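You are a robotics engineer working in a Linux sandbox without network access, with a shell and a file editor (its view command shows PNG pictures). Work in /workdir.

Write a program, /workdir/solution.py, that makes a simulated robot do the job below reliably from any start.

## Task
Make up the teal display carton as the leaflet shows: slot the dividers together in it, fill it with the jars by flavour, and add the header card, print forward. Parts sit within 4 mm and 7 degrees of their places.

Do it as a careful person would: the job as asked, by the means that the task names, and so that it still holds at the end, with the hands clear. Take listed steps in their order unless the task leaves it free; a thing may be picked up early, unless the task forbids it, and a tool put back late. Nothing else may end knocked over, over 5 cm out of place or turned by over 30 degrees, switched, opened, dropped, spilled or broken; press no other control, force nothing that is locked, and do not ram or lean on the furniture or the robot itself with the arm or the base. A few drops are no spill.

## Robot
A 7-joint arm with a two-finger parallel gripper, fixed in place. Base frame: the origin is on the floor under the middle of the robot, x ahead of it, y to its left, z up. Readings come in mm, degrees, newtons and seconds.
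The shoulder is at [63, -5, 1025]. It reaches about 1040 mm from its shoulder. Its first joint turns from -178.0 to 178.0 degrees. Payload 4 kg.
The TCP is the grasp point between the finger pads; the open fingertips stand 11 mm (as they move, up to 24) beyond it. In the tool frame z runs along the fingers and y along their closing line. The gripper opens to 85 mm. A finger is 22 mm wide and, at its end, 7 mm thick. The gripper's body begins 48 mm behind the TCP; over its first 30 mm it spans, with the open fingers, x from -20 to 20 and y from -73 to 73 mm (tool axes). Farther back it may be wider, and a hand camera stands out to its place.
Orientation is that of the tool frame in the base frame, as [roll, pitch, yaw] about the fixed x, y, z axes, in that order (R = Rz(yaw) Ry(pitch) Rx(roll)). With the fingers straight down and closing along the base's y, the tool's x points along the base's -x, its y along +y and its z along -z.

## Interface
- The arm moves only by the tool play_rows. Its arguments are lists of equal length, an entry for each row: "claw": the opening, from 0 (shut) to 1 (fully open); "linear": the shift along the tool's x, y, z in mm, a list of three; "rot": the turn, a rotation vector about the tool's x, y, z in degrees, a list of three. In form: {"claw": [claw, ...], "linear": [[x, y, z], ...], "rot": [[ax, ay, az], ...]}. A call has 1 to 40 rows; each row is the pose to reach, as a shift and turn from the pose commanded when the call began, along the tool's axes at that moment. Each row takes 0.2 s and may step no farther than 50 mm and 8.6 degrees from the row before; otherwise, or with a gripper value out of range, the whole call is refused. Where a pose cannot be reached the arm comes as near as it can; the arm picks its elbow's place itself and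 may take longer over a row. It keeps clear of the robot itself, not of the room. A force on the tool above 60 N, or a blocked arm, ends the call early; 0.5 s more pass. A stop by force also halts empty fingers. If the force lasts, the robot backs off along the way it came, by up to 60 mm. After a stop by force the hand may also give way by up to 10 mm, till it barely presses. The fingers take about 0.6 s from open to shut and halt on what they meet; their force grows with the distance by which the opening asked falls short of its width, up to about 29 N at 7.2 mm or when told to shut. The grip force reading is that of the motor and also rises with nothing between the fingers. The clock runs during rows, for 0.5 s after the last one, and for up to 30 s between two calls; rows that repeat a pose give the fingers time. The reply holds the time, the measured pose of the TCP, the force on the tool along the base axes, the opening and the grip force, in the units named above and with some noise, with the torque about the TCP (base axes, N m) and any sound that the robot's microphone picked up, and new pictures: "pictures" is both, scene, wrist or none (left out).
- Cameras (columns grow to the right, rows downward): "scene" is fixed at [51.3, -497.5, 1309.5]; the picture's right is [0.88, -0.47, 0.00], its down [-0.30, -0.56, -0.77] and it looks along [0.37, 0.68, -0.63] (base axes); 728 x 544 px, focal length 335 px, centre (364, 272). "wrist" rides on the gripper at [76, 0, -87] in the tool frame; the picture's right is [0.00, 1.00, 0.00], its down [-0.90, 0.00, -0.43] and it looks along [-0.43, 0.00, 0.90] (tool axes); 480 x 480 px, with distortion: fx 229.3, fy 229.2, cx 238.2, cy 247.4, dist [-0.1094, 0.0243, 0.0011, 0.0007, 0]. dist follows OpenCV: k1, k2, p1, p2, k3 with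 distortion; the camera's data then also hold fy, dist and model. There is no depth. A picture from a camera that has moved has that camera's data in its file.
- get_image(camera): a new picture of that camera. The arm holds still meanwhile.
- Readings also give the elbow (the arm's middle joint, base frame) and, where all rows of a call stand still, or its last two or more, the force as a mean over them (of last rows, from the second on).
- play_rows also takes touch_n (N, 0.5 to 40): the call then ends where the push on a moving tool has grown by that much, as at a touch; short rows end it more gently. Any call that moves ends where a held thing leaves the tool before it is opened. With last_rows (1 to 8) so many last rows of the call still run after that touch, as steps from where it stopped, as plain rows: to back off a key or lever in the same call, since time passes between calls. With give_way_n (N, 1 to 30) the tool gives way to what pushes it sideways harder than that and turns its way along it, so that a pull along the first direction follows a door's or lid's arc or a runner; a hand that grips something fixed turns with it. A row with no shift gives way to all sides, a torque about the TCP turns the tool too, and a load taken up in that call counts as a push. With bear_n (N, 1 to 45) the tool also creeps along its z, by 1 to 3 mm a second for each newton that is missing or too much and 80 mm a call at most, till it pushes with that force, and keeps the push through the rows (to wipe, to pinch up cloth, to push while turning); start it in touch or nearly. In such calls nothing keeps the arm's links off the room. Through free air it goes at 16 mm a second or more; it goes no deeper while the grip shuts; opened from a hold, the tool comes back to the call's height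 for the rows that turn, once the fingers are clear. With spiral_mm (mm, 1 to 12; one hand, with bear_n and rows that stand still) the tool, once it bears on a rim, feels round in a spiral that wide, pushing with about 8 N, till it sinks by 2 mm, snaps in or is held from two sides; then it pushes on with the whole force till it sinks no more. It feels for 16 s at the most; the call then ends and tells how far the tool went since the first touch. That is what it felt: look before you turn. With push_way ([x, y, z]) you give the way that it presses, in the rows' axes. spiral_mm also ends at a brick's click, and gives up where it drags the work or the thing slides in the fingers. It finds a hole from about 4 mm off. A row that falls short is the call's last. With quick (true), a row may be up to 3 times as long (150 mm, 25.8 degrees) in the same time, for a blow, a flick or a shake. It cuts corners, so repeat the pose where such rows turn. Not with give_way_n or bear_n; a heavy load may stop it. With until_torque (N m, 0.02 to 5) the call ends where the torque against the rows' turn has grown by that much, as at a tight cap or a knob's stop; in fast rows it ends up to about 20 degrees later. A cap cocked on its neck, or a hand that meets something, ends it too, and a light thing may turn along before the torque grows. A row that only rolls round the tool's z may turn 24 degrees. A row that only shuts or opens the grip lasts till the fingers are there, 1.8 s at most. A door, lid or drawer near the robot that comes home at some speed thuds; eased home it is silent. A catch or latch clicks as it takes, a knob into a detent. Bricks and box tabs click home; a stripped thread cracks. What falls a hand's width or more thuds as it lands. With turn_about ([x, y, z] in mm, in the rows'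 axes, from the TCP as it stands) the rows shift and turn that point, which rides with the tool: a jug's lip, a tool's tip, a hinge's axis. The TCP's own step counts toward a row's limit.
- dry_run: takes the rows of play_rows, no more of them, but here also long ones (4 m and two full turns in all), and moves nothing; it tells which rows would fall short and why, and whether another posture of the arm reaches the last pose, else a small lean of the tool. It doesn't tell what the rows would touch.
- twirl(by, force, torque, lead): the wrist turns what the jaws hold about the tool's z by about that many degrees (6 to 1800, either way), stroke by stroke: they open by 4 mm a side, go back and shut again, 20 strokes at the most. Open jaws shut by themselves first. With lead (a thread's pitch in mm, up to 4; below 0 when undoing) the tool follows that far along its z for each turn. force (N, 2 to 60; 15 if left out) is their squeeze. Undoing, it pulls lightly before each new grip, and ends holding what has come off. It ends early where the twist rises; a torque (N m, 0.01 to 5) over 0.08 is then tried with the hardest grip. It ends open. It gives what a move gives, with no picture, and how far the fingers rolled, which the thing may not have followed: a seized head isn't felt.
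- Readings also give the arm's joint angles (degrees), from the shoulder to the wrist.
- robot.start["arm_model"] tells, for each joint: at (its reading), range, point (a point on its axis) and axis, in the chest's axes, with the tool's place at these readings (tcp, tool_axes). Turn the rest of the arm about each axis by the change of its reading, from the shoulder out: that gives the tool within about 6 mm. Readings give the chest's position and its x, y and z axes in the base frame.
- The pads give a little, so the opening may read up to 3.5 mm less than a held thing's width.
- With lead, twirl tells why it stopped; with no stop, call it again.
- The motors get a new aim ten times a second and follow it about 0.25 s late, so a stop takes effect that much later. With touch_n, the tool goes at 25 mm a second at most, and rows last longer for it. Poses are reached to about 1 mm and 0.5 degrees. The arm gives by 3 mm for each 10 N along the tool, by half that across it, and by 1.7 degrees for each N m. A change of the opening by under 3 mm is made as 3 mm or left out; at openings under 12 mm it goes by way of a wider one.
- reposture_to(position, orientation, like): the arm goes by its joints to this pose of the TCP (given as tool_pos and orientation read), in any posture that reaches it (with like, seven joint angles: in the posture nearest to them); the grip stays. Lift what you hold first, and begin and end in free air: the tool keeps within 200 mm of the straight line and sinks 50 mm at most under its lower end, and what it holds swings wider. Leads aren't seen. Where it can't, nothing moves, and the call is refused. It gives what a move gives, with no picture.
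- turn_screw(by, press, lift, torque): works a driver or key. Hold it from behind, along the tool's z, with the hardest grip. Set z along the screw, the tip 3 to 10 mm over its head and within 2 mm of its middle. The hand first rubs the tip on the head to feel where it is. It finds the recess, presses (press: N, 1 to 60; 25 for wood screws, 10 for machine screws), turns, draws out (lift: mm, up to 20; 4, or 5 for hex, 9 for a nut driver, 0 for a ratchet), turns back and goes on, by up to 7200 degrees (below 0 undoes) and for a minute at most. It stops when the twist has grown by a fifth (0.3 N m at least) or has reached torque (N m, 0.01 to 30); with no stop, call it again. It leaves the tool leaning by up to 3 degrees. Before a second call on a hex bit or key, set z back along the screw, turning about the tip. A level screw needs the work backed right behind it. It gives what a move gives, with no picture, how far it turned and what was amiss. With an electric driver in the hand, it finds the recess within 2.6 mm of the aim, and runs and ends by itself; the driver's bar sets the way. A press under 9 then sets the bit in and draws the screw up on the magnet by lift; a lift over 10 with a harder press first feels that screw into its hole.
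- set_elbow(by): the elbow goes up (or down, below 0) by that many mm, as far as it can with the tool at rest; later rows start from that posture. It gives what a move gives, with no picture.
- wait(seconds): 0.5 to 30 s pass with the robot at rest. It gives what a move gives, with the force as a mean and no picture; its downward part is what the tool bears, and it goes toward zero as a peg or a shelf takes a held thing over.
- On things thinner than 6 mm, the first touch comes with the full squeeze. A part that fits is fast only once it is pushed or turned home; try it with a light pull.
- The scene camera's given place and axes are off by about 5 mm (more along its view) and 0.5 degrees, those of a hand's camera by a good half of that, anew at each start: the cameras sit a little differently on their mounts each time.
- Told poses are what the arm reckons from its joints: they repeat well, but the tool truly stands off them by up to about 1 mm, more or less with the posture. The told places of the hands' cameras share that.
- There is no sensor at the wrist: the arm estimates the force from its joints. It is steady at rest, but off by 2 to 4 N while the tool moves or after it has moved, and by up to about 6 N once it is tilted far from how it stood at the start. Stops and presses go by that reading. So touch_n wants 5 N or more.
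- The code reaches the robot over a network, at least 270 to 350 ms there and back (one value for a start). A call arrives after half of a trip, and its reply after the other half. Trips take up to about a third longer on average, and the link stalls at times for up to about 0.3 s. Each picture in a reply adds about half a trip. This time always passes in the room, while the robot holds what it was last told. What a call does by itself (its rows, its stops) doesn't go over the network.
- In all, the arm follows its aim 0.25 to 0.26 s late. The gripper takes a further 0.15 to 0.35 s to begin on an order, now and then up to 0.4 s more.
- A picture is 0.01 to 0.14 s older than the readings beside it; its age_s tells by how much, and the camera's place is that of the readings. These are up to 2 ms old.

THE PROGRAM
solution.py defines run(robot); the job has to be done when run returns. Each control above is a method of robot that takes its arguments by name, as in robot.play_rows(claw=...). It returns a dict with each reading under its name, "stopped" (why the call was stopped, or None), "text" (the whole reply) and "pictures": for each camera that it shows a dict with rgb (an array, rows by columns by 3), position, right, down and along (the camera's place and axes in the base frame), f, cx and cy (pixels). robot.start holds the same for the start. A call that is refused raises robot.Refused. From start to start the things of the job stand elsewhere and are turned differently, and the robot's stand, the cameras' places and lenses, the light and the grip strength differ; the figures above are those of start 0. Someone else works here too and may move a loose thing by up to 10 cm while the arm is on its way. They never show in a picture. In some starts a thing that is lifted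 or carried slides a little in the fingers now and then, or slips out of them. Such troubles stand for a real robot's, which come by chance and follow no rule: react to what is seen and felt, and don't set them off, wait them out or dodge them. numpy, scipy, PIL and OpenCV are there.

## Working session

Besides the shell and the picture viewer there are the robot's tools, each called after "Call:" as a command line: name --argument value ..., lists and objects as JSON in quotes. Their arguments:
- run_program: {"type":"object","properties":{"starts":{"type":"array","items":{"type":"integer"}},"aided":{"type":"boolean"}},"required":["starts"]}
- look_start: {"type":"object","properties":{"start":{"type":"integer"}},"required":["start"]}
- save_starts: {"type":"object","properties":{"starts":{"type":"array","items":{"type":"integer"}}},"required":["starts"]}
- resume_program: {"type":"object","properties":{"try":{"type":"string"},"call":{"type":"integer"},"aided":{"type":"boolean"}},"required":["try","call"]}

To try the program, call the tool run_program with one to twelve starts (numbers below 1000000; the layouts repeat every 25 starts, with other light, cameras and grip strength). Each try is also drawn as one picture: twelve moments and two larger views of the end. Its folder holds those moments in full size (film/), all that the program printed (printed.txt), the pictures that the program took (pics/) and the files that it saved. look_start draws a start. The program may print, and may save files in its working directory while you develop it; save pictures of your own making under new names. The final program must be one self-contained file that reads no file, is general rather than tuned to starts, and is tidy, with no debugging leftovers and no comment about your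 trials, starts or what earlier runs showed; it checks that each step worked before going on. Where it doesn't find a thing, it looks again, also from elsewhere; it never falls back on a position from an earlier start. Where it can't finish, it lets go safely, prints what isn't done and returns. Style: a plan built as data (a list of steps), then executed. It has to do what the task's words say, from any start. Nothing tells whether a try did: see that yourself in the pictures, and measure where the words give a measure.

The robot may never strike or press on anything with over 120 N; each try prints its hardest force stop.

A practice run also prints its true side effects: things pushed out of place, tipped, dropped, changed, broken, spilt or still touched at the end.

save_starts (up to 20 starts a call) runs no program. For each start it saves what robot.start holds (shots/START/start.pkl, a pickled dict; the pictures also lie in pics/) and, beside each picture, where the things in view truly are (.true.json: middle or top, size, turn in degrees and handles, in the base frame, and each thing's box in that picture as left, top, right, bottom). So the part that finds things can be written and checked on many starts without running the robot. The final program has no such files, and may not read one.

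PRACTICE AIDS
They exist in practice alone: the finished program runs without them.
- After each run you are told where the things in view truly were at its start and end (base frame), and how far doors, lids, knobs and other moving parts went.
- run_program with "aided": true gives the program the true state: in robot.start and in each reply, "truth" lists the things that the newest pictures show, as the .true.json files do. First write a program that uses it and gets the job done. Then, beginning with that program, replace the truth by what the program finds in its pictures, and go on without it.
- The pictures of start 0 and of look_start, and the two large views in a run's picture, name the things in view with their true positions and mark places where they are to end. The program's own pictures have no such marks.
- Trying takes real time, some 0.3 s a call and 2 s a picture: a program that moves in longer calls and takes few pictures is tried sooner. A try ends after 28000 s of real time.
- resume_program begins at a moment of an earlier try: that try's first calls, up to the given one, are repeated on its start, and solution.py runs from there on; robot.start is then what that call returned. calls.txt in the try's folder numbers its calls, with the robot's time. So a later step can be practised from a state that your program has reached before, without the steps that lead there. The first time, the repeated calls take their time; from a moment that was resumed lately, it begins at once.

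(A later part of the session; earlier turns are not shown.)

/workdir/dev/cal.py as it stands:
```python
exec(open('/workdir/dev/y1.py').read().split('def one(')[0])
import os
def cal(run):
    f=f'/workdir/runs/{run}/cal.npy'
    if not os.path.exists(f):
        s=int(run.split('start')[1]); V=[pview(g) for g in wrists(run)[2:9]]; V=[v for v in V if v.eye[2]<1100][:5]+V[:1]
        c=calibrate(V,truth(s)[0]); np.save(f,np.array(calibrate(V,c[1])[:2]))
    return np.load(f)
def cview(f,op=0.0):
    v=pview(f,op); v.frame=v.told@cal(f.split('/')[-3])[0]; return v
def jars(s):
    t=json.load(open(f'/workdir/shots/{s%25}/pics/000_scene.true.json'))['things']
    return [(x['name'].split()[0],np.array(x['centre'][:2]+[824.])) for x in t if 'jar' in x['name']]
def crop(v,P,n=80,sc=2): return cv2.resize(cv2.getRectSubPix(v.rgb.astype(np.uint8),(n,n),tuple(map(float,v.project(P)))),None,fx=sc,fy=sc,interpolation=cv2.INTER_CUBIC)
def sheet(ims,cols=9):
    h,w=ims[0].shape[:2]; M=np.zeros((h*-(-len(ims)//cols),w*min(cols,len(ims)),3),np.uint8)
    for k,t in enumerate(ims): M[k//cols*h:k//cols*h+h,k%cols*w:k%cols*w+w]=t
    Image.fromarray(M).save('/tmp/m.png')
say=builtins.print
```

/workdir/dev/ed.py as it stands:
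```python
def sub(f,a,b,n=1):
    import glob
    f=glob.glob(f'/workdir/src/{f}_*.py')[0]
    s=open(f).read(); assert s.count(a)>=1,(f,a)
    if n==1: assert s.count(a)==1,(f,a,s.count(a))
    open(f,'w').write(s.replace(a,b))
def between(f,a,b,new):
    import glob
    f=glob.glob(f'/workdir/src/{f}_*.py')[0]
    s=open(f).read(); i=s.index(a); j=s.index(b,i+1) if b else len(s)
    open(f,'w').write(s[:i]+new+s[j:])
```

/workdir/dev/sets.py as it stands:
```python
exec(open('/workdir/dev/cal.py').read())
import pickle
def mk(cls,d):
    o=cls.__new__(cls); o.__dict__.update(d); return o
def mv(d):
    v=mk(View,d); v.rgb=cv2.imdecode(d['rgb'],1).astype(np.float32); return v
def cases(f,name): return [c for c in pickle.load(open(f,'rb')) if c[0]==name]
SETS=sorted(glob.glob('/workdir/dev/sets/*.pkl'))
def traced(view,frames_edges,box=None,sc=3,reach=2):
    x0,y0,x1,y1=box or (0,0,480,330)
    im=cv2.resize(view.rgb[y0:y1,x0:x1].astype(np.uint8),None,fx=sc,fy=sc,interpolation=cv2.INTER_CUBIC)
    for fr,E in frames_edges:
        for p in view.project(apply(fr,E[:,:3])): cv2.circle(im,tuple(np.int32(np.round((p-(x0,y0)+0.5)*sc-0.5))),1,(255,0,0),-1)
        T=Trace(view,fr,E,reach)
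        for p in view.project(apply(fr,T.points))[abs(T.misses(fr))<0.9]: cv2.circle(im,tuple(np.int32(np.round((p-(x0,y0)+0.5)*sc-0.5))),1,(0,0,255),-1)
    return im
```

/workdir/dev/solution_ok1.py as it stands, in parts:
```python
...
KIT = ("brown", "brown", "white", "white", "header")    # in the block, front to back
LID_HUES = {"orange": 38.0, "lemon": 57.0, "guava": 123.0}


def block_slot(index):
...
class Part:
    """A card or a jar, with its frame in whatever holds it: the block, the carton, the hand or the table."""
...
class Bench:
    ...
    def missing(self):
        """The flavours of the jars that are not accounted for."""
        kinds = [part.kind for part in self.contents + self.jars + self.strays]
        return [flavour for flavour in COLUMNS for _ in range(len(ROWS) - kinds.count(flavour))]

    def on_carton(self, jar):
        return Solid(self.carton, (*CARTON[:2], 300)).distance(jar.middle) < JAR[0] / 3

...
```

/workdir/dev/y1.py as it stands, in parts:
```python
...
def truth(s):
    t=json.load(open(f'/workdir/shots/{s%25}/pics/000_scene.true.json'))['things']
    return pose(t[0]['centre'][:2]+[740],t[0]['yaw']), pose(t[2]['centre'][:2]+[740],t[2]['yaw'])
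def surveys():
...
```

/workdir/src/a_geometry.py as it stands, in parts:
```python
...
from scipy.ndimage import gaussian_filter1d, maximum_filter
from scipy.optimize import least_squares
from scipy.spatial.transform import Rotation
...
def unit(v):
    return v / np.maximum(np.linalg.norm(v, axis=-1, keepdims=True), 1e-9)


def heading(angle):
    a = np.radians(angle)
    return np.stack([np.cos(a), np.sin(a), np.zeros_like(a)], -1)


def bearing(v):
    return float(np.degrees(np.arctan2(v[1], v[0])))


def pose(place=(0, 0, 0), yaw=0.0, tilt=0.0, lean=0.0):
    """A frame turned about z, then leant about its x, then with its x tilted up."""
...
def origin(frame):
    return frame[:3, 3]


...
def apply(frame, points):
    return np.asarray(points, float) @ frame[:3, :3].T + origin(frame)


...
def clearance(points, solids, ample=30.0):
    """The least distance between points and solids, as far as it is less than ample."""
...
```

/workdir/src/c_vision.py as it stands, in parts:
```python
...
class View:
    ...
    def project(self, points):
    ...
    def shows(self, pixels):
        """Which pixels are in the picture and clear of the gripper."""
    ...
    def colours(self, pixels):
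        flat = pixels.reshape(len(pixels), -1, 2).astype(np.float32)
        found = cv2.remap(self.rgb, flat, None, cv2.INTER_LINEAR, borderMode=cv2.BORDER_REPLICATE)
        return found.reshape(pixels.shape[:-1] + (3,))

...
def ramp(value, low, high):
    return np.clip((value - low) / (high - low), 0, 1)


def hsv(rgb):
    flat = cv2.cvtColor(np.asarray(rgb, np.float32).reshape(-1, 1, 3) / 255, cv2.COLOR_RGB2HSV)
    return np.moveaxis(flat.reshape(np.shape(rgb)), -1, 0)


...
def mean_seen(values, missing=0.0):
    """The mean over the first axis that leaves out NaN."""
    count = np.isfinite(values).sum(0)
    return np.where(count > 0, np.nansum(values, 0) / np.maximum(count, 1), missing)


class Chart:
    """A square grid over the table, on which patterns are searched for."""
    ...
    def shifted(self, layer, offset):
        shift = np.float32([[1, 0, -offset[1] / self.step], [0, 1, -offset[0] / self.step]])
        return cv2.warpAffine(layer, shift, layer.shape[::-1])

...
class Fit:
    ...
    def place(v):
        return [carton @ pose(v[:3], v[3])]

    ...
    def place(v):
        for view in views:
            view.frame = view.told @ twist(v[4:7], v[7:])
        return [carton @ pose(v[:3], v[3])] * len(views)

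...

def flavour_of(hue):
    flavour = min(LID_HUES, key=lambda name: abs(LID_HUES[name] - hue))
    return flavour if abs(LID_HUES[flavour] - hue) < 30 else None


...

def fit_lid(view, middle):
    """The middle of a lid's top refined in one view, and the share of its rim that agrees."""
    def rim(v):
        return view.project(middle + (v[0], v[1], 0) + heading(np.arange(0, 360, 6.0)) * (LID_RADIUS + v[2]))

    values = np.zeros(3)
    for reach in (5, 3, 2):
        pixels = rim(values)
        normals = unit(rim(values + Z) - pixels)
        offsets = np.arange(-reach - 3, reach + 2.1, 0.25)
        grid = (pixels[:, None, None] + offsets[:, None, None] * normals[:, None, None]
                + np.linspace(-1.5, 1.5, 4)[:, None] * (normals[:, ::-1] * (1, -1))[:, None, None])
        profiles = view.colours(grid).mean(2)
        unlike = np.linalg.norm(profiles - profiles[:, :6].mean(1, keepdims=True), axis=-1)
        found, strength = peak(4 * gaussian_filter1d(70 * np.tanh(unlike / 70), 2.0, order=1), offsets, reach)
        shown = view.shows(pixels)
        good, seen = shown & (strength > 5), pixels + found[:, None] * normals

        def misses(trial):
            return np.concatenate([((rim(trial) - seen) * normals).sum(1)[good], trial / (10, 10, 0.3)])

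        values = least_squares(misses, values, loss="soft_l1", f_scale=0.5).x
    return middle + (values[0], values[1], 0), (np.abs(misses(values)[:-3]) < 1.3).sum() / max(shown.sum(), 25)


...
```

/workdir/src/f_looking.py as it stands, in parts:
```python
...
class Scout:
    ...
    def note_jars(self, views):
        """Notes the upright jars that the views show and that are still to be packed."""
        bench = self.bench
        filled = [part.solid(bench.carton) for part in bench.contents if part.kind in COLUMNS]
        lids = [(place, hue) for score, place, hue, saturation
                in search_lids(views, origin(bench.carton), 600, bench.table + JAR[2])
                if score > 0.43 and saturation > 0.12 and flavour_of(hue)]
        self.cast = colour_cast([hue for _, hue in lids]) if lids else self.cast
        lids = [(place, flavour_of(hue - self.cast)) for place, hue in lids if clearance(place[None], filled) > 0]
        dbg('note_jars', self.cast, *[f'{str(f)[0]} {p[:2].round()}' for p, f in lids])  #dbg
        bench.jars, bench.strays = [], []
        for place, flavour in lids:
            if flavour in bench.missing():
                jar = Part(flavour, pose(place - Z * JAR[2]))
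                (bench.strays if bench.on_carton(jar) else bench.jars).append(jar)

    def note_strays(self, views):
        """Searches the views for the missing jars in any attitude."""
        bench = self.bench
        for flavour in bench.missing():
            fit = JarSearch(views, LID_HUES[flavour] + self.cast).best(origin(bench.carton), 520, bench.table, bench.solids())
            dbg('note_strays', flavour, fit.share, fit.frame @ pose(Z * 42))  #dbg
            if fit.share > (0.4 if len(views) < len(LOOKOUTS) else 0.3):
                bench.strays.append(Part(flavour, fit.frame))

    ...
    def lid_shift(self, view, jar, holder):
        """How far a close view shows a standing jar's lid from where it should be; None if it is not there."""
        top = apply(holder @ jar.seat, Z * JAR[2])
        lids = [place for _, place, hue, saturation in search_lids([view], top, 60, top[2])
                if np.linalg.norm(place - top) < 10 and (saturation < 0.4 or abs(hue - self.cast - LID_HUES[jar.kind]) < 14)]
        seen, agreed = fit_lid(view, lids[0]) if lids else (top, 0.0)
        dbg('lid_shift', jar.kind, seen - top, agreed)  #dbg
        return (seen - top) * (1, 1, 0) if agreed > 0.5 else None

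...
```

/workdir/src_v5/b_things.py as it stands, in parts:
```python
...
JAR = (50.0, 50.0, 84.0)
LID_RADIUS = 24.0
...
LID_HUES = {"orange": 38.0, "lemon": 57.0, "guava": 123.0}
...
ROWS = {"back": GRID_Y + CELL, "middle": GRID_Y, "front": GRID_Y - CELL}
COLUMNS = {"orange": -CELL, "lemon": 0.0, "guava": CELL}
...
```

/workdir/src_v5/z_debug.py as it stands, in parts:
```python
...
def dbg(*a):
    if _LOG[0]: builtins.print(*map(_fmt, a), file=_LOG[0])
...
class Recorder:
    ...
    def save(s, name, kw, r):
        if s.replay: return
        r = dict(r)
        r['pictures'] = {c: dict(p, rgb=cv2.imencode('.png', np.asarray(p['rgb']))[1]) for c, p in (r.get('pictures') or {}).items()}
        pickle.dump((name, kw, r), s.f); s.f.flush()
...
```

```bash
cd /workdir/dev && python3 - <<'E'
from ed import *
sub('b','''LID_HUES = {"orange": 38.0, "lemon": 57.0, "guava": 123.0}
''','''LID_HUES = {"orange": 38.0, "lemon": 57.0, "guava": 123.0}
HUE_RANGES = {"orange": (24, 52), "lemon": (45, 77), "guava": (85, 160)}
''')
between('c','def flavour_of(','def fit_lid(','''class Lid:
    """A round top found in views.  Glare may bleach it, so its hue is also taken from its side, which the table warms."""

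    def __init__(self, views, place, score):
        samples = []
        for view in views:
            sight = unit(view.eye - place)
            top = 13 * heading(np.arange(0, 360, 30))
            side = LID_RADIUS * heading(bearing(sight) + np.linspace(-45, 45, len(top))) - 7 * Z
            for points, weight, warmth in ((top, 1.0, 0), (side, 0.35 * ramp(sight[2], 0.98, 0.93), 10)):
                pixels = view.project(place + points)
                hue, saturation, value = hsv(view.colours(pixels))
                seen = view.shows(pixels) & (weight > 0) & (value > 0.15)
                samples.append((hue + warmth * ramp(value, 1, 0.7), saturation * seen, weight * (0.03 + ramp(value, 0.99, 0.93))))
        hue, saturation, trust = np.hstack(samples)
        weights = saturation ** 2 * trust + 1e-9
        self.place, self.score, self.coloured = place, score, (saturation > 0.25).sum() >= 8
        self.hue, self.doubt = np.average(hue, weights=weights), 14 * ramp(weights.sum(), 1, 0)

    def misfit(self, flavour):
        """Under 1 where the lid may be of a flavour."""
        low, high = HUE_RANGES[flavour]
        return min(1, ((2 * self.hue - low - high) / (high - low + 2 * self.doubt)) ** 2)


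def match_lids(lids, flavours):
    """Pairs lids with the flavours that are wanted, as well as their hues allow."""
    costs = np.reshape([lid.misfit(flavour) - 3 * lid.score * (lid.misfit(flavour) < 1)
                        for lid in lids for flavour in flavours], (len(lids), len(flavours)))
    return [(lids[i], flavours[j]) for i, j in zip(*linear_sum_assignment(costs)) if costs[i, j] < 1]


def search_lids(views, near, span, height):
    """The round, evenly coloured tops at a height, the clearest first."""
    chart = Chart(near, span, 2)
    spokes = heading(np.arange(0, 360, 11.25))
    disc = cv2.getStructuringElement(cv2.MORPH_ELLIPSE, (19, 19)).astype(np.float32)
    scores = []
    for view in views:
        pixels = view.project(chart.points + Z * height)
        dx, dy = np.gradient(cv2.GaussianBlur(view.colours(pixels), (0, 0), 0.7), axis=(0, 1))
        steep = np.sqrt((dx * dx + dy * dy).sum(-1))
        ring = 0
        for spoke in spokes[:len(spokes) // 2]:
            across = ((dx * spoke[0] + dy * spoke[1]) ** 2).sum(-1) / (steep ** 2 + 25)
            ring = ring + sum(chart.shifted(np.float32(across), s * spoke * LID_RADIUS) for s in (-1, 1))
        rough = cv2.filter2D(np.float32(steep ** 2 / (steep ** 2 + 50)), -1, disc / disc.sum())
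        whole = cv2.blur(np.float32(view.shows(pixels)), (25, 25)) > 0.85
        scores.append(np.where(whole, ring / len(spokes) - rough, np.nan))
    slack = [np.where(np.isfinite(one), maximum_filter(np.nan_to_num(one), 3), np.nan) for one in scores]
    score = mean_seen(np.array(slack)) + 0.05 * mean_seen(np.array(scores))
    peaks = np.argwhere((score == maximum_filter(score, 31)) & (score > 0.3))
    return sorted((Lid(views, chart.points[i, j] + Z * height, score[i, j]) for i, j in peaks), key=lambda lid: -lid.score)


''')
sub('a','import least_squares','import least_squares, linear_sum_assignment')
between('f','        lids = [(place, hue) for score, place','    def note_strays','''        lids = [lid for lid in search_lids(views, origin(bench.carton), 600, bench.table + JAR[2])
                if lid.score > 0.43 and lid.coloured and clearance(lid.place[None], filled) > 0]
        bench.jars, bench.strays = [], []
        matches = match_lids(lids, bench.missing())
        dbg('note_jars', len(lids), *[f'{f[0]} {l.place[:2].round()} {l.score:.2f} {l.hue:.0f}+{l.doubt:.0f}' for l, f in matches])  #dbg
        for lid, flavour in matches:
            jar = Part(flavour, pose(lid.place - Z * JAR[2]))
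            (bench.strays if bench.on_carton(jar) else bench.jars).append(jar)
        if len(matches) > len(ROWS):
            self.cast = np.median([lid.hue - LID_HUES[flavour] for lid, flavour in matches if flavour != "guava"])

''')
between('f','        lids = [place for _, place, hue','        dbg(\'lid_shift\'','''        lids = [lid for lid in search_lids([view], top, 60, top[2])
                if np.linalg.norm(lid.place - top) < 10 and (lid.misfit(jar.kind) < 1 or not lid.coloured)]
        seen, agreed = fit_lid(view, lids[0].place) if lids else (top, 0.0)
''')
sub('f',"dbg('lid_shift', jar.kind, seen - top, agreed)","dbg('lid_shift', jar.kind, seen - top, agreed, *[f'{l.score:.2f} {l.hue:.0f}+{l.doubt:.0f}' for l in lids[:1]])")
E
cat > z7.py <<'E'
exec(open('/workdir/dev/sets.py').read())
def one(a):
    s,fs=a; run=fs[0].split('/')[-3]; out=[]; J=jars(s)
    for gain in (1,0.6,1.3,1.6):
      for nv in sorted({3,len(fs)}):
        views=[cview(f) for f in fs[:nv]]
        for v in views: v.rgb=np.minimum(v.rgb*gain,255)
        L=[l for l in search_lids(views,origin(truth(s)[0]),600,824) if l.coloured and l.score>0.43]
        M=match_lids(L,[f for f in COLUMNS for _ in range(3)])
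        ok=[(l,f) for l,f in M if any(n==f and np.linalg.norm(P-l.place)<10 for n,P in J)]
        false=[l for l in L if all(np.linalg.norm(P-l.place)>10 for n,P in J)]
        if len(ok)<9 or false: say(s,gain,nv,len(M),len(ok),[(f,round(l.hue),round(l.doubt),round(l.score,2)) for l,f in M if (l,f) not in ok],'false',[(round(l.hue),round(l.doubt),round(float(l.score),2)) for l in false],flush=True)
        out.append((gain,s,max(l.misfit(f) for l,f in ok),min(l.score for l,f in ok)))
    return out
def two(f):
    out=[]
    for _,run,n,tr,v,kind,fr,cast in cases(f,'lid_shift'):
        top=apply(fr,Z*84); T=[np.array(x['centre'][:2]) for x in tr if x['name'].startswith(kind) and np.linalg.norm(x['centre'][:2]-top[:2])<8 and abs(x['centre'][2]+42-top[2])<5]
        if not T: continue
        for gain in (1,0.6,1.3,1.6):
            w=mv(v); w.rgb=np.minimum(w.rgb*gain,255)
            L=[l for l in search_lids([w],top,60,top[2]) if np.linalg.norm(l.place-top)<10]
            if not L: out.append((gain,int(run[-3:]),n,top[2]>826,0,0,0,0)); continue
            seen,ag=fit_lid(w,L[0].place)
            out.append((gain,int(run[-3:]),n,top[2]>826,L[0].score,L[0].misfit(kind)*L[0].coloured,ag,np.linalg.norm(seen[:2]-T[0])))
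    return out
if __name__=='__main__':
    with Pool() as p:
        A=np.array(sum(p.map(one,surveys().items(),1),[]))
        for g in (1,0.6,1.3,1.6): M=A[A[:,0]==g]; say(g,np.sort(M[:,2])[-5:],np.sort(M[:,3])[:5])
        A=np.array(sum(p.map(two,SETS,1),[])); np.save('/tmp/z7.npy',A)
        for g in (1,0.6,1.3,1.6):
            for c in (0,1): M=A[(A[:,0]==g)&(A[:,3]==c)]; say(g,c,len(M),'none',(M[:,4]==0).sum(),'score',np.sort(M[M[:,4]>0,4])[:3],'misfit',np.sort(M[:,5])[-5:],'ag',np.sort(M[M[:,4]>0,6])[:4],'err',M[:,7].max())
E
time python3 z7.py
```

```text
1 1 3 9 9 [] false [(225, 0, 0.52), (179, 0, 0.44)]
0 1 3 9 9 [] false [(224, 0, 0.48)]
1 0.6 3 9 9 [] false [(225, 0, 0.52)]
0 0.6 3 9 9 [] false [(213, 0, 0.54), (224, 0, 0.46)]
0 1.3 3 9 9 [] false [(224, 0, 0.47)]
1 1.3 3 9 9 [] false [(225, 0, 0.49), (179, 0, 0.47)]
0 1.6 3 9 9 [] false [(222, 0, 0.45)]
1 1.6 3 9 9 [] false [(224, 0, 0.58), (179, 0, 0.47)]
15 1 3 9 9 [] false [(224, 0, 0.5)]
15 0.6 3 9 9 [] false [(224, 0, 0.53), (213, 0, 0.43)]
15 1.3 3 9 9 [] false [(224, 0, 0.47)]
15 1.6 3 9 9 [] false [(222, 0, 0.65)]
4 1 3 9 9 [] false [(218, 0, 0.53)]
5 1 3 9 9 [] false [(227, 0, 0.45)]
4 0.6 3 9 9 [] false [(218, 0, 0.52)]
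5 0.6 3 9 9 [] false [(227, 0, 0.51)]
4 1.3 3 9 9 [] false [(220, 0, 0.57)]
5 1.3 3 9 9 [] false [(227, 0, 0.57)]
4 1.6 3 9 9 [] false [(215, 0, 0.53)]
5 1.6 3 9 9 [] false [(223, 0, 0.59), (226, 3, 0.44)]
10 1 3 9 9 [] false [(222, 0, 0.5)]
11 1 3 9 9 [] false [(223, 0, 0.52)]
11 0.6 3 9 9 [] false [(223, 0, 0.53)]
11 1.3 3 9 9 [] false [(220, 0, 0.55)]
11 1.6 3 9 9 [] false [(221, 6, 0.62)]
10 0.6 3 9 9 [] false [(222, 0, 0.51)]
13 1 3 8 8 [] false [(220, 0, 0.48), (178, 0, 0.44)]
10 1.3 3 9 7 [('orange', 47, 0, np.float64(0.88)), ('lemon', 53, 7, np.float64(0.77))] false [(221, 0, 0.5)]
13 1 8 8 8 [] false []
13 0.6 3 8 8 [] false [(220, 0, 0.51)]
10 1.6 3 9 7 [('orange', 42, 0, np.float64(0.89)), ('lemon', 60, 10, np.float64(0.73))] false [(219, 3, 0.65)]
13 0.6 8 8 8 [] false []
13 1.3 3 8 8 [] false [(217, 0, 0.48)]
10 1.6 8 8 7 [('orange', 43, 0, np.float64(0.83))] false [(219, 0, 0.43)]
14 1 3 9 9 [] false [(223, 0, 0.54)]
13 1.3 8 8 8 [] false []
14 0.6 3 9 9 [] false [(223, 0, 0.54)]
13 1.6 3 7 5 [('lemon', 59, 8, np.float64(0.86)), ('orange', 52, 0, np.float64(0.67))] false [(217, 9, 0.65)]
14 1.3 3 9 9 [] false [(222, 0, 0.51)]
14 1.6 3 9 9 [] false [(219, 0, 0.62)]
13 1.6 8 7 7 [] false [(215, 1, 0.44)]
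2 1 3 9 9 [] false [(222, 0, 0.56)]
6 1 3 9 9 [] false [(222, 0, 0.47)]
2 0.6 3 9 9 [] false [(222, 0, 0.56)]
6 0.6 3 9 9 [] false [(223, 0, 0.49)]
2 1.3 3 9 9 [] false [(219, 0, 0.65)]
6 1.3 3 9 9 [] false [(222, 0, 0.44)]
2 1.6 3 9 9 [] false [(219, 9, 0.53)]
6 1.6 3 9 9 [] false [(219, 0, 0.59)]
8 1 3 9 9 [] false [(224, 0, 0.51)]
8 0.6 3 9 9 [] false [(224, 0, 0.53)]
8 1.3 3 9 9 [] false [(221, 0, 0.56), (138, 12, 0.44)]
7 1.6 3 9 7 [('lemon', 57, 5, np.float64(0.9)), ('orange', 52, 0, np.float64(0.45))] false []
9 1 3 9 9 [] false [(211, 0, 0.46)]
8 1.6 3 9 9 [] false [(221, 6, 0.61)]
9 0.6 3 9 9 [] false [(211, 0, 0.46)]
16 1 3 9 9 [] false [(224, 0, 0.5)]
9 1.3 3 9 9 [] false [(211, 0, 0.56)]
16 0.6 3 9 9 [] false [(224, 0, 0.49)]
9 1.6 3 9 9 [] false [(216, 0, 0.47)]
16 1.3 3 9 9 [] false [(223, 0, 0.49)]
17 1 3 9 9 [] false [(184, 0, 0.47)]
16 1.6 3 9 9 [] false [(221, 0, 0.63)]
18 1 3 9 9 [] false [(224, 0, 0.48)]
17 1.3 3 9 9 [] false [(184, 0, 0.47)]
18 0.6 3 9 9 [] false [(224, 0, 0.49)]
17 1.6 3 9 9 [] false [(183, 0, 0.46)]
18 1.3 3 9 9 [] false [(224, 0, 0.46)]
19 1 3 9 9 [] false [(223, 0, 0.49)]
18 1.6 3 9 9 [] false [(221, 0, 0.62)]
19 0.6 3 9 9 [] false [(223, 0, 0.51), (8, 0, 0.46)]
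20 1 3 9 9 [] false [(218, 0, 0.52), (181, 0, 0.46)]
19 1.3 3 9 9 [] false [(27, 9, 0.49), (221, 0, 0.45)]
20 0.6 3 9 9 [] false [(219, 0, 0.51), (212, 0, 0.43)]
19 1.6 3 9 9 [] false [(217, 0, 0.56), (10, 13, 0.47)]
20 1.3 3 9 9 [] false [(215, 0, 0.63), (180, 0, 0.48)]
21 1 3 9 9 [] false [(224, 0, 0.45)]
20 1.6 3 7 5 [('lemon', 59, 7, np.float64(0.85)), ('orange', 53, 8, np.float64(0.68))] false [(177, 5, 0.48), (5, 0, 0.46)]
21 0.6 3 9 9 [] false [(224, 0, 0.5)]
22 1 3 9 9 [] false [(103, 0, 0.46)]
21 1.3 3 9 9 [] false [(223, 0, 0.62)]
22 0.6 3 9 9 [] false [(215, 0, 0.5)]
21 1.6 3 9 7 [('orange', 60, 13, np.float64(0.8)), ('lemon', 59, 7, np.float64(0.76))] false [(219, 4, 0.58)]
22 1.3 3 9 9 [] false [(104, 0, 0.47)]
24 1 3 9 9 [] false [(217, 0, 0.49)]
24 0.6 3 9 9 [] false [(213, 0, 0.52), (217, 0, 0.49)]
24 1.3 3 9 9 [] false [(216, 0, 0.54)]
100 1 3 9 9 [] false [(220, 0, 0.44), (210, 0, 0.43)]
24 1.6 3 8 6 [('lemon', 60, 7, np.float64(0.81)), ('orange', 60, 10, np.float64(0.74))] false []
100 0.6 3 9 9 [] false [(210, 0, 0.55), (220, 0, 0.46)]
102 1 3 9 9 [] false [(224, 0, 0.58)]
102 0.6 3 9 9 [] false [(224, 0, 0.59)]
102 1.3 3 9 9 [] false [(218, 0, 0.64)]
100 1.6 3 9 9 [] false [(220, 0, 0.59)]
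102 1.6 3 9 9 [] false [(221, 10, 0.64)]
106 1 3 9 9 [] false [(222, 0, 0.47)]
106 0.6 3 9 9 [] false [(222, 0, 0.49)]
106 1.3 3 9 9 [] false [(223, 0, 0.44)]
103 1.6 3 9 9 [] false [(222, 0, 0.48)]
107 1 3 9 9 [] false [(67, 0, 0.44)]
106 1.6 3 9 9 [] false [(222, 0, 0.56)]
107 0.6 3 9 9 [] false [(179, 0, 0.43)]
110 1 3 9 9 [] false [(222, 3, 0.54)]
107 1.3 3 9 9 [] false [(67, 0, 0.45)]
110 0.6 3 9 9 [] false [(221, 2, 0.55)]
107 1.6 3 9 7 [('lemon', 56, 12, np.float64(0.91)), ('orange', 49, 0, np.float64(0.82))] false []
110 1.3 3 9 9 [] false [(225, 3, 0.64)]
111 1 3 9 9 [] false [(223, 0, 0.52)]
110 1.6 3 9 7 [('lemon', 56, 3, np.float64(0.84)), ('orange', 44, 0, np.float64(0.83))] false [(221, 3, 0.57)]
111 0.6 3 9 9 [] false [(223, 0, 0.54)]
111 1.3 3 9 9 [] false [(220, 0, 0.6)]
112 0.6 3 9 9 [] false [(217, 0, 0.49)]
111 1.6 3 9 9 [] false [(219, 6, 0.61)]
112 1.3 3 8 8 [] false []
113 1 3 9 9 [] false [(221, 0, 0.53), (179, 0, 0.47)]
112 1.6 3 8 8 [] false []
121 1 3 9 9 [] false [(223, 0, 0.55)]
121 0.6 3 9 9 [] false [(223, 0, 0.56), (5, 0, 0.45)]
113 0.6 3 9 9 [] false [(221, 0, 0.54), (179, 0, 0.44)]
121 1.3 3 9 9 [] false [(220, 0, 0.51), (28, 10, 0.46)]
121 1.6 3 9 7 [('orange', 60, 12, np.float64(0.92)), ('lemon', 55, 4, np.float64(0.89))] false [(221, 6, 0.63), (5, 13, 0.43)]
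113 1.3 3 8 8 [] false [(216, 2, 0.59), (179, 0, 0.46)]
113 1.3 7 9 9 [] false [(220, 0, 0.44)]
200 1 3 9 9 [] false [(225, 0, 0.49)]
113 1.6 3 8 6 [('lemon', 60, 10, np.float64(0.82)), ('orange', 51, 9, np.float64(0.57))] false [(172, 7, 0.5), (220, 11, 0.48)]
200 0.6 3 9 9 [] false [(225, 0, 0.51), (215, 0, 0.5)]
200 1.3 3 9 9 [] false [(221, 0, 0.59)]
113 1.6 7 8 8 [] false []
200 1.6 3 9 9 [] false [(224, 9, 0.55)]
201 1 3 9 9 [] false [(224, 0, 0.51)]
202 1 3 9 9 [] false [(221, 3, 0.56)]
201 0.6 3 9 9 [] false [(224, 0, 0.53)]
202 0.6 3 9 9 [] false [(221, 3, 0.56)]
201 1.3 3 9 9 [] false [(224, 0, 0.52)]
202 1.3 3 9 9 [] false [(219, 3, 0.64)]
201 1.6 3 9 9 [] false [(220, 0, 0.63)]
202 1.6 3 9 9 [] false [(219, 5, 0.52)]
203 0.6 3 9 9 [] false [(223, 0, 0.44)]
203 1.3 3 9 9 [] false [(223, 0, 0.51)]
204 1.6 3 9 9 [] false [(221, 0, 0.49)]
214 1 3 9 9 [] false [(224, 0, 0.56)]
214 0.6 3 9 9 [] false [(224, 0, 0.56)]
207 1.3 3 9 7 [('lemon', 52, 12, np.float64(0.93)), ('orange', 49, 6, np.float64(0.66))] false []
214 1.3 3 9 9 [] false [(223, 0, 0.54)]
207 1.6 3 9 7 [('lemon', 58, 5, np.float64(0.9)), ('orange', 43, 10, np.float64(0.64))] false []
214 1.6 3 9 7 [('orange', 60, 12, np.float64(0.88)), ('lemon', 54, 2, np.float64(0.81))] false [(219, 0, 0.67)]
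219 1 3 9 9 [] false [(223, 0, 0.51)]
216 1 3 9 9 [] false [(223, 0, 0.48)]
219 0.6 3 9 9 [] false [(223, 0, 0.51)]
219 1.3 3 9 9 [] false [(226, 0, 0.51)]
219 1.6 3 9 9 [] false [(220, 0, 0.62), (222, 0, 0.46), (44, 0, 0.44)]
216 0.6 3 9 9 [] false [(223, 0, 0.5)]
221 1 3 9 9 [] false [(225, 0, 0.49)]
221 0.6 3 9 9 [] false [(225, 0, 0.52)]
221 1.3 3 9 9 [] false [(225, 0, 0.49)]
216 1.3 3 9 9 [] false [(222, 0, 0.52)]
221 1.6 3 9 9 [] false [(220, 0, 0.6)]
224 1 3 9 9 [] false [(73, 0, 0.43)]
224 1.3 3 9 9 [] false [(35, 11, 0.46)]
216 1.6 3 9 9 [] false [(218, 0, 0.62)]
224 1.6 3 9 7 [('orange', 60, 9, np.float64(0.85)), ('lemon', 57, 4, np.float64(0.8))] false []
306 1 3 9 9 [] false [(221, 0, 0.52)]
216 1.6 7 9 9 [] false [(221, 0, 0.48)]
306 0.6 3 9 9 [] false [(221, 0, 0.52)]
308 1 3 9 9 [] false [(224, 0, 0.51)]
306 1.3 3 9 9 [] false [(215, 4, 0.62)]
308 0.6 3 9 9 [] false [(224, 0, 0.52)]
306 1.6 3 8 6 [('lemon', 59, 9, np.float64(0.88)), ('orange', 60, 12, np.float64(0.87))] false [(215, 11, 0.44)]
308 1.3 3 9 9 [] false [(224, 0, 0.47), (34, 6, 0.44)]
309 1 3 9 9 [] false [(10, 0, 0.44)]
308 1.6 3 9 9 [] false [(221, 0, 0.61), (12, 13, 0.45), (225, 7, 0.43)]
309 0.6 3 9 9 [] false [(10, 0, 0.47)]
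310 1 3 9 9 [] false [(224, 0, 0.49)]
310 0.6 3 9 9 [] false [(224, 0, 0.5)]
309 1.6 3 9 9 [] false [(20, 8, 0.47)]
310 1.3 3 9 9 [] false [(223, 0, 0.54)]
311 1 3 9 9 [] false [(221, 0, 0.54)]
310 1.6 3 9 9 [] false [(220, 0, 0.58)]
311 0.6 3 9 9 [] false [(221, 0, 0.54)]
312 0.6 3 9 9 [] false [(213, 0, 0.46)]
311 1.3 3 9 9 [] false [(218, 0, 0.55), (4, 0, 0.44), (290, 13, 0.43)]
311 1.6 3 9 9 [] false [(220, 9, 0.62), (4, 0, 0.46)]
312 1.6 3 8 6 [('orange', 60, 11, np.float64(0.9)), ('lemon', 59, 5, np.float64(0.83))] false []
313 1 3 9 9 [] false [(221, 0, 0.49), (184, 0, 0.43)]
315 1 3 9 9 [] false [(221, 0, 0.53)]
313 0.6 3 9 9 [] false [(221, 0, 0.5)]
315 0.6 3 9 9 [] false [(221, 0, 0.54)]
313 1.3 3 9 9 [] false [(222, 0, 0.46)]
315 1.3 3 9 9 [] false [(219, 0, 0.57)]
313 1.6 3 9 9 [] false [(221, 0, 0.5)]
315 1.6 3 9 7 [('orange', 60, 12, np.float64(0.88)), ('lemon', 58, 4, np.float64(0.86))] false [(220, 7, 0.6)]
318 1 3 9 9 [] false [(224, 0, 0.49)]
318 0.6 3 9 9 [] false [(224, 0, 0.52)]
317 1.3 3 9 9 [] false [(179, 0, 0.46)]
318 1.3 3 9 9 [] false [(223, 0, 0.56)]
317 1.6 3 9 9 [] false [(179, 0, 0.46)]
318 1.6 3 9 9 [] false [(222, 2, 0.62)]
320 1 3 9 9 [] false [(225, 0, 0.48)]
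320 0.6 3 9 9 [] false [(225, 0, 0.53), (216, 0, 0.47)]
322 0.6 3 9 9 [] false [(215, 0, 0.44)]
320 1.3 3 9 9 [] false [(222, 0, 0.58)]
320 1.6 3 8 8 [] false [(225, 7, 0.55)]
400 1 3 9 9 [] false [(224, 0, 0.45)]
401 1 3 9 9 [] false [(224, 1, 0.53), (177, 0, 0.47)]
400 0.6 3 9 9 [] false [(216, 0, 0.53), (224, 0, 0.48)]
401 0.6 3 9 9 [] false [(224, 1, 0.53)]
400 1.3 3 9 9 [] false [(225, 0, 0.47)]
401 1.3 3 8 8 [] false [(219, 1, 0.63), (176, 0, 0.49)]
400 1.6 3 9 9 [] false [(221, 0, 0.59)]
401 1.6 3 8 6 [('lemon', 53, 4, np.float64(0.77)), ('orange', 43, 11, np.float64(0.47))] false [(43, 11, 0.47), (221, 12, 0.47)]
402 1 3 9 9 [] false [(224, 0, 0.51)]
403 1 3 9 9 [] false [(48, 3, 0.54)]
402 0.6 3 9 9 [] false [(223, 0, 0.52)]
403 0.6 3 9 9 [] false [(48, 5, 0.46), (225, 0, 0.43)]
402 1.3 3 9 9 [] false [(224, 0, 0.5)]
403 1.3 3 9 9 [] false [(46, 3, 0.56), (222, 0, 0.49)]
402 1.6 3 9 9 [] false [(220, 0, 0.63)]
403 1.6 3 9 7 [('lemon', 55, 11, np.float64(0.76)), ('orange', 43, 7, np.float64(0.56))] false [(43, 7, 0.56)]
404 1 3 9 9 [] false [(175, 0, 0.45)]
404 1.3 3 9 9 [] false [(175, 0, 0.48)]
404 1.6 3 6 5 [('lemon', 60, 11, np.float64(0.77))] false [(174, 0, 0.5)]
414 1 3 9 9 [] false [(223, 0, 0.55)]
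416 1 3 9 9 [] false [(223, 0, 0.49)]
414 0.6 3 9 9 [] false [(223, 0, 0.57), (9, 0, 0.43)]
416 0.6 3 9 9 [] false [(223, 0, 0.49), (39, 0, 0.44)]
414 1.3 3 9 9 [] false [(221, 0, 0.51), (29, 11, 0.46)]
416 1.3 3 9 9 [] false [(223, 0, 0.47)]
414 1.6 3 9 9 [] false [(218, 0, 0.64), (5, 0, 0.44), (12, 13, 0.44)]
416 1.6 3 9 9 [] false [(223, 0, 0.51)]
419 1 3 9 9 [] false [(222, 0, 0.45)]
419 0.6 3 9 9 [] false [(222, 0, 0.46), (7, 0, 0.45)]
419 1.6 3 9 9 [] false [(22, 11, 0.44)]
423 1.6 3 9 7 [('lemon', 59, 9, np.float64(0.85)), ('orange', 60, 13, np.float64(0.84))] false []
501 1 3 9 9 [] false [(225, 0, 0.52)]
510 1 3 9 9 [] false [(218, 7, 0.54)]
501 0.6 3 9 9 [] false [(225, 0, 0.56)]
510 0.6 3 9 9 [] false [(216, 7, 0.55)]
501 1.3 3 9 9 [] false [(225, 0, 0.63), (180, 0, 0.43)]
510 1.3 3 9 9 [] false [(218, 7, 0.66)]
501 1.6 3 8 8 [] false [(220, 0, 0.63), (180, 0, 0.44)]
510 1.6 3 9 7 [('orange', 47, 0, np.float64(0.85)), ('lemon', 48, 0, np.float64(0.84))] false [(216, 9, 0.45)]
513 1 3 9 9 [] false [(222, 0, 0.49), (181, 0, 0.48)]
516 1 3 9 9 [] false [(217, 0, 0.62)]
513 0.6 3 9 9 [] false [(222, 0, 0.49)]
513 1.3 3 9 9 [] false [(222, 0, 0.55), (181, 0, 0.49)]
513 1.6 3 9 9 [] false [(218, 0, 0.58), (180, 0, 0.49)]
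521 1 3 9 9 [] false [(226, 0, 0.53)]
516 0.6 3 9 9 [] false [(222, 0, 0.59)]
521 0.6 3 9 9 [] false [(226, 0, 0.54)]
521 1.3 3 9 9 [] false [(224, 0, 0.57)]
521 1.6 3 9 7 [('lemon', 55, 4, np.float64(0.84)), ('orange', 52, 0, np.float64(0.66))] false [(220, 0, 0.62), (163, 10, 0.44)]
516 1.3 3 9 9 [] false [(215, 11, 0.5)]
524 1 3 9 9 [] false [(216, 0, 0.46)]
524 0.6 3 9 9 [] false [(216, 0, 0.58)]
524 1.6 3 9 7 [('lemon', 59, 12, np.float64(0.8)), ('orange', 50, 0, np.float64(0.72))] false []
516 1.6 3 8 6 [('lemon', 60, 7, np.float64(0.82)), ('orange', 60, 11, np.float64(0.68))] false []
516 1.6 9 7 6 [('lemon', 52, 0, np.float64(0.81))] false []
1 [0.22 0.26 0.26 0.29 0.31] [0.49 0.52 0.52 0.52 0.53]
0.6 [0.23 0.29 0.3  0.42 0.57] [0.45 0.45 0.47 0.48 0.48]
1.3 [0.43 0.5  0.63 0.72 0.76] [0.44 0.44 0.44 0.45 0.45]
1.6 [0.75 0.76 0.79 0.82 0.87] [0.44 0.44 0.44 0.44 0.45]
1 0 168 none 0 score [0.46 0.51 0.51] misfit [0.21 0.22 0.24 0.28 0.45] ag [0.77 0.78 0.8  0.82] err 2.329364847582452
1 1 624 none 37 score [0.32 0.36 0.39] misfit [0.26 0.27 0.28 0.3  0.37] ag [0.77 0.82 0.82 0.83] err 2.462781441669584
0.6 0 168 none 0 score [0.61 0.63 0.64] misfit [0.21 0.22 0.24 0.28 0.45] ag [0.73 0.73 0.75 0.75] err 2.3578580079031908
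0.6 1 624 none 37 score [0.32 0.36 0.38] misfit [0.26 0.26 0.3  0.3  0.37] ag [0.72 0.77 0.77 0.8 ] err 2.743778059366132
1.3 0 168 none 0 score [0.33 0.35 0.4 ] misfit [0.45 0.52 0.64 0.68 0.69] ag [0.75 0.77 0.77 0.77] err 2.3098194146348776
1.3 1 624 none 37 score [0.3  0.31 0.35] misfit [0.48 0.52 0.52 0.56 0.62] ag [0.73 0.77 0.78 0.78] err 2.4097756550915137
1.6 0 168 none 5 score [0.33 0.35 0.36] misfit [0.72 0.72 0.72 0.73 0.74] ag [0.63 0.68 0.7  0.72] err 2.2657632897802436
1.6 1 624 none 39 score [0.33 0.37 0.38] misfit [0.66 0.67 0.67 0.73 1.  ] ag [0.68 0.7  0.72 0.73] err 2.490924256098037
real	3m35.442s
user	6m46.233s
sys	0m7.671s
```

Call:
save_starts --starts '[401,404,513,516,510,620,621,622,623,624,625,626,627,628,629,630,631,632,633,634]'

```text
shots/401: start.pkl, pics/000_scene.true.json, pics/000_wrist.true.json
shots/404: start.pkl, pics/000_scene.true.json, pics/000_wrist.true.json
shots/513: start.pkl, pics/000_scene.true.json, pics/000_wrist.true.json
shots/516: start.pkl, pics/000_scene.true.json, pics/000_wrist.true.json
shots/510: start.pkl, pics/000_scene.true.json, pics/000_wrist.true.json
shots/620: start.pkl, pics/000_scene.true.json, pics/000_wrist.true.json
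shots/621: start.pkl, pics/000_scene.true.json, pics/000_wrist.true.json
shots/622: start.pkl, pics/000_scene.true.json, pics/000_wrist.true.json
shots/623: start.pkl, pics/000_scene.true.json, pics/000_wrist.true.json
shots/624: start.pkl, pics/000_scene.true.json, pics/000_wrist.true.json
shots/625: start.pkl, pics/000_scene.true.json, pics/000_wrist.true.json
shots/626: start.pkl, pics/000_scene.true.json, pics/000_wrist.true.json
shots/627: start.pkl, pics/000_scene.true.json, pics/000_wrist.true.json
shots/628: start.pkl, pics/000_scene.true.json, pics/000_wrist.true.json
shots/629: start.pkl, pics/000_scene.true.json, pics/000_wrist.true.json
shots/630: start.pkl, pics/000_scene.true.json, pics/000_wrist.true.json
shots/631: start.pkl, pics/000_scene.true.json, pics/000_wrist.true.json
shots/632: start.pkl, pics/000_scene.true.json, pics/000_wrist.true.json
shots/633: start.pkl, pics/000_scene.true.json, pics/000_wrist.true.json
shots/634: start.pkl, pics/000_scene.true.json, pics/000_wrist.true.json
```

```bash
cd /workdir/dev && cat pv.py; cat > z8.py <<'E'
exec(open('/workdir/dev/sets.py').read())
ims=[]
for s in eval(sys.argv[1]):
    im=cv2.resize(np.array(Image.open(f'/workdir/shots/{s}/pics/000_wrist.png').convert('RGB'))[:330],(192,132),interpolation=cv2.INTER_AREA); cv2.putText(im,str(s),(2,12),0,0.45,(255,0,255),1); ims.append(im)
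sheet(ims,8)
say(surveys()[13][0])
E
python3 z8.py "[401,404,513,516,510,*range(600,635)]"
```

```text
import json,glob,sys,numpy as np,cv2
from PIL import Image
src=''.join(open(f).read() for f in sorted(glob.glob('/workdir/src/[a-z]_*.py')))
exec(compile(src,'src','exec'))
def pview(f,op=0.0):
    p=json.load(open(f[:-4]+'.json')); p['rgb']=np.array(Image.open(f).convert('RGB')); return View(p,op)
def wrists(run): return sorted(glob.glob(f'/workdir/runs/{run}/pics/*_wrist.png'),key=lambda f:int(f.split('/')[-1].split('_')[0]))
/workdir/runs/014_start13/pics/014_wrist.png
```

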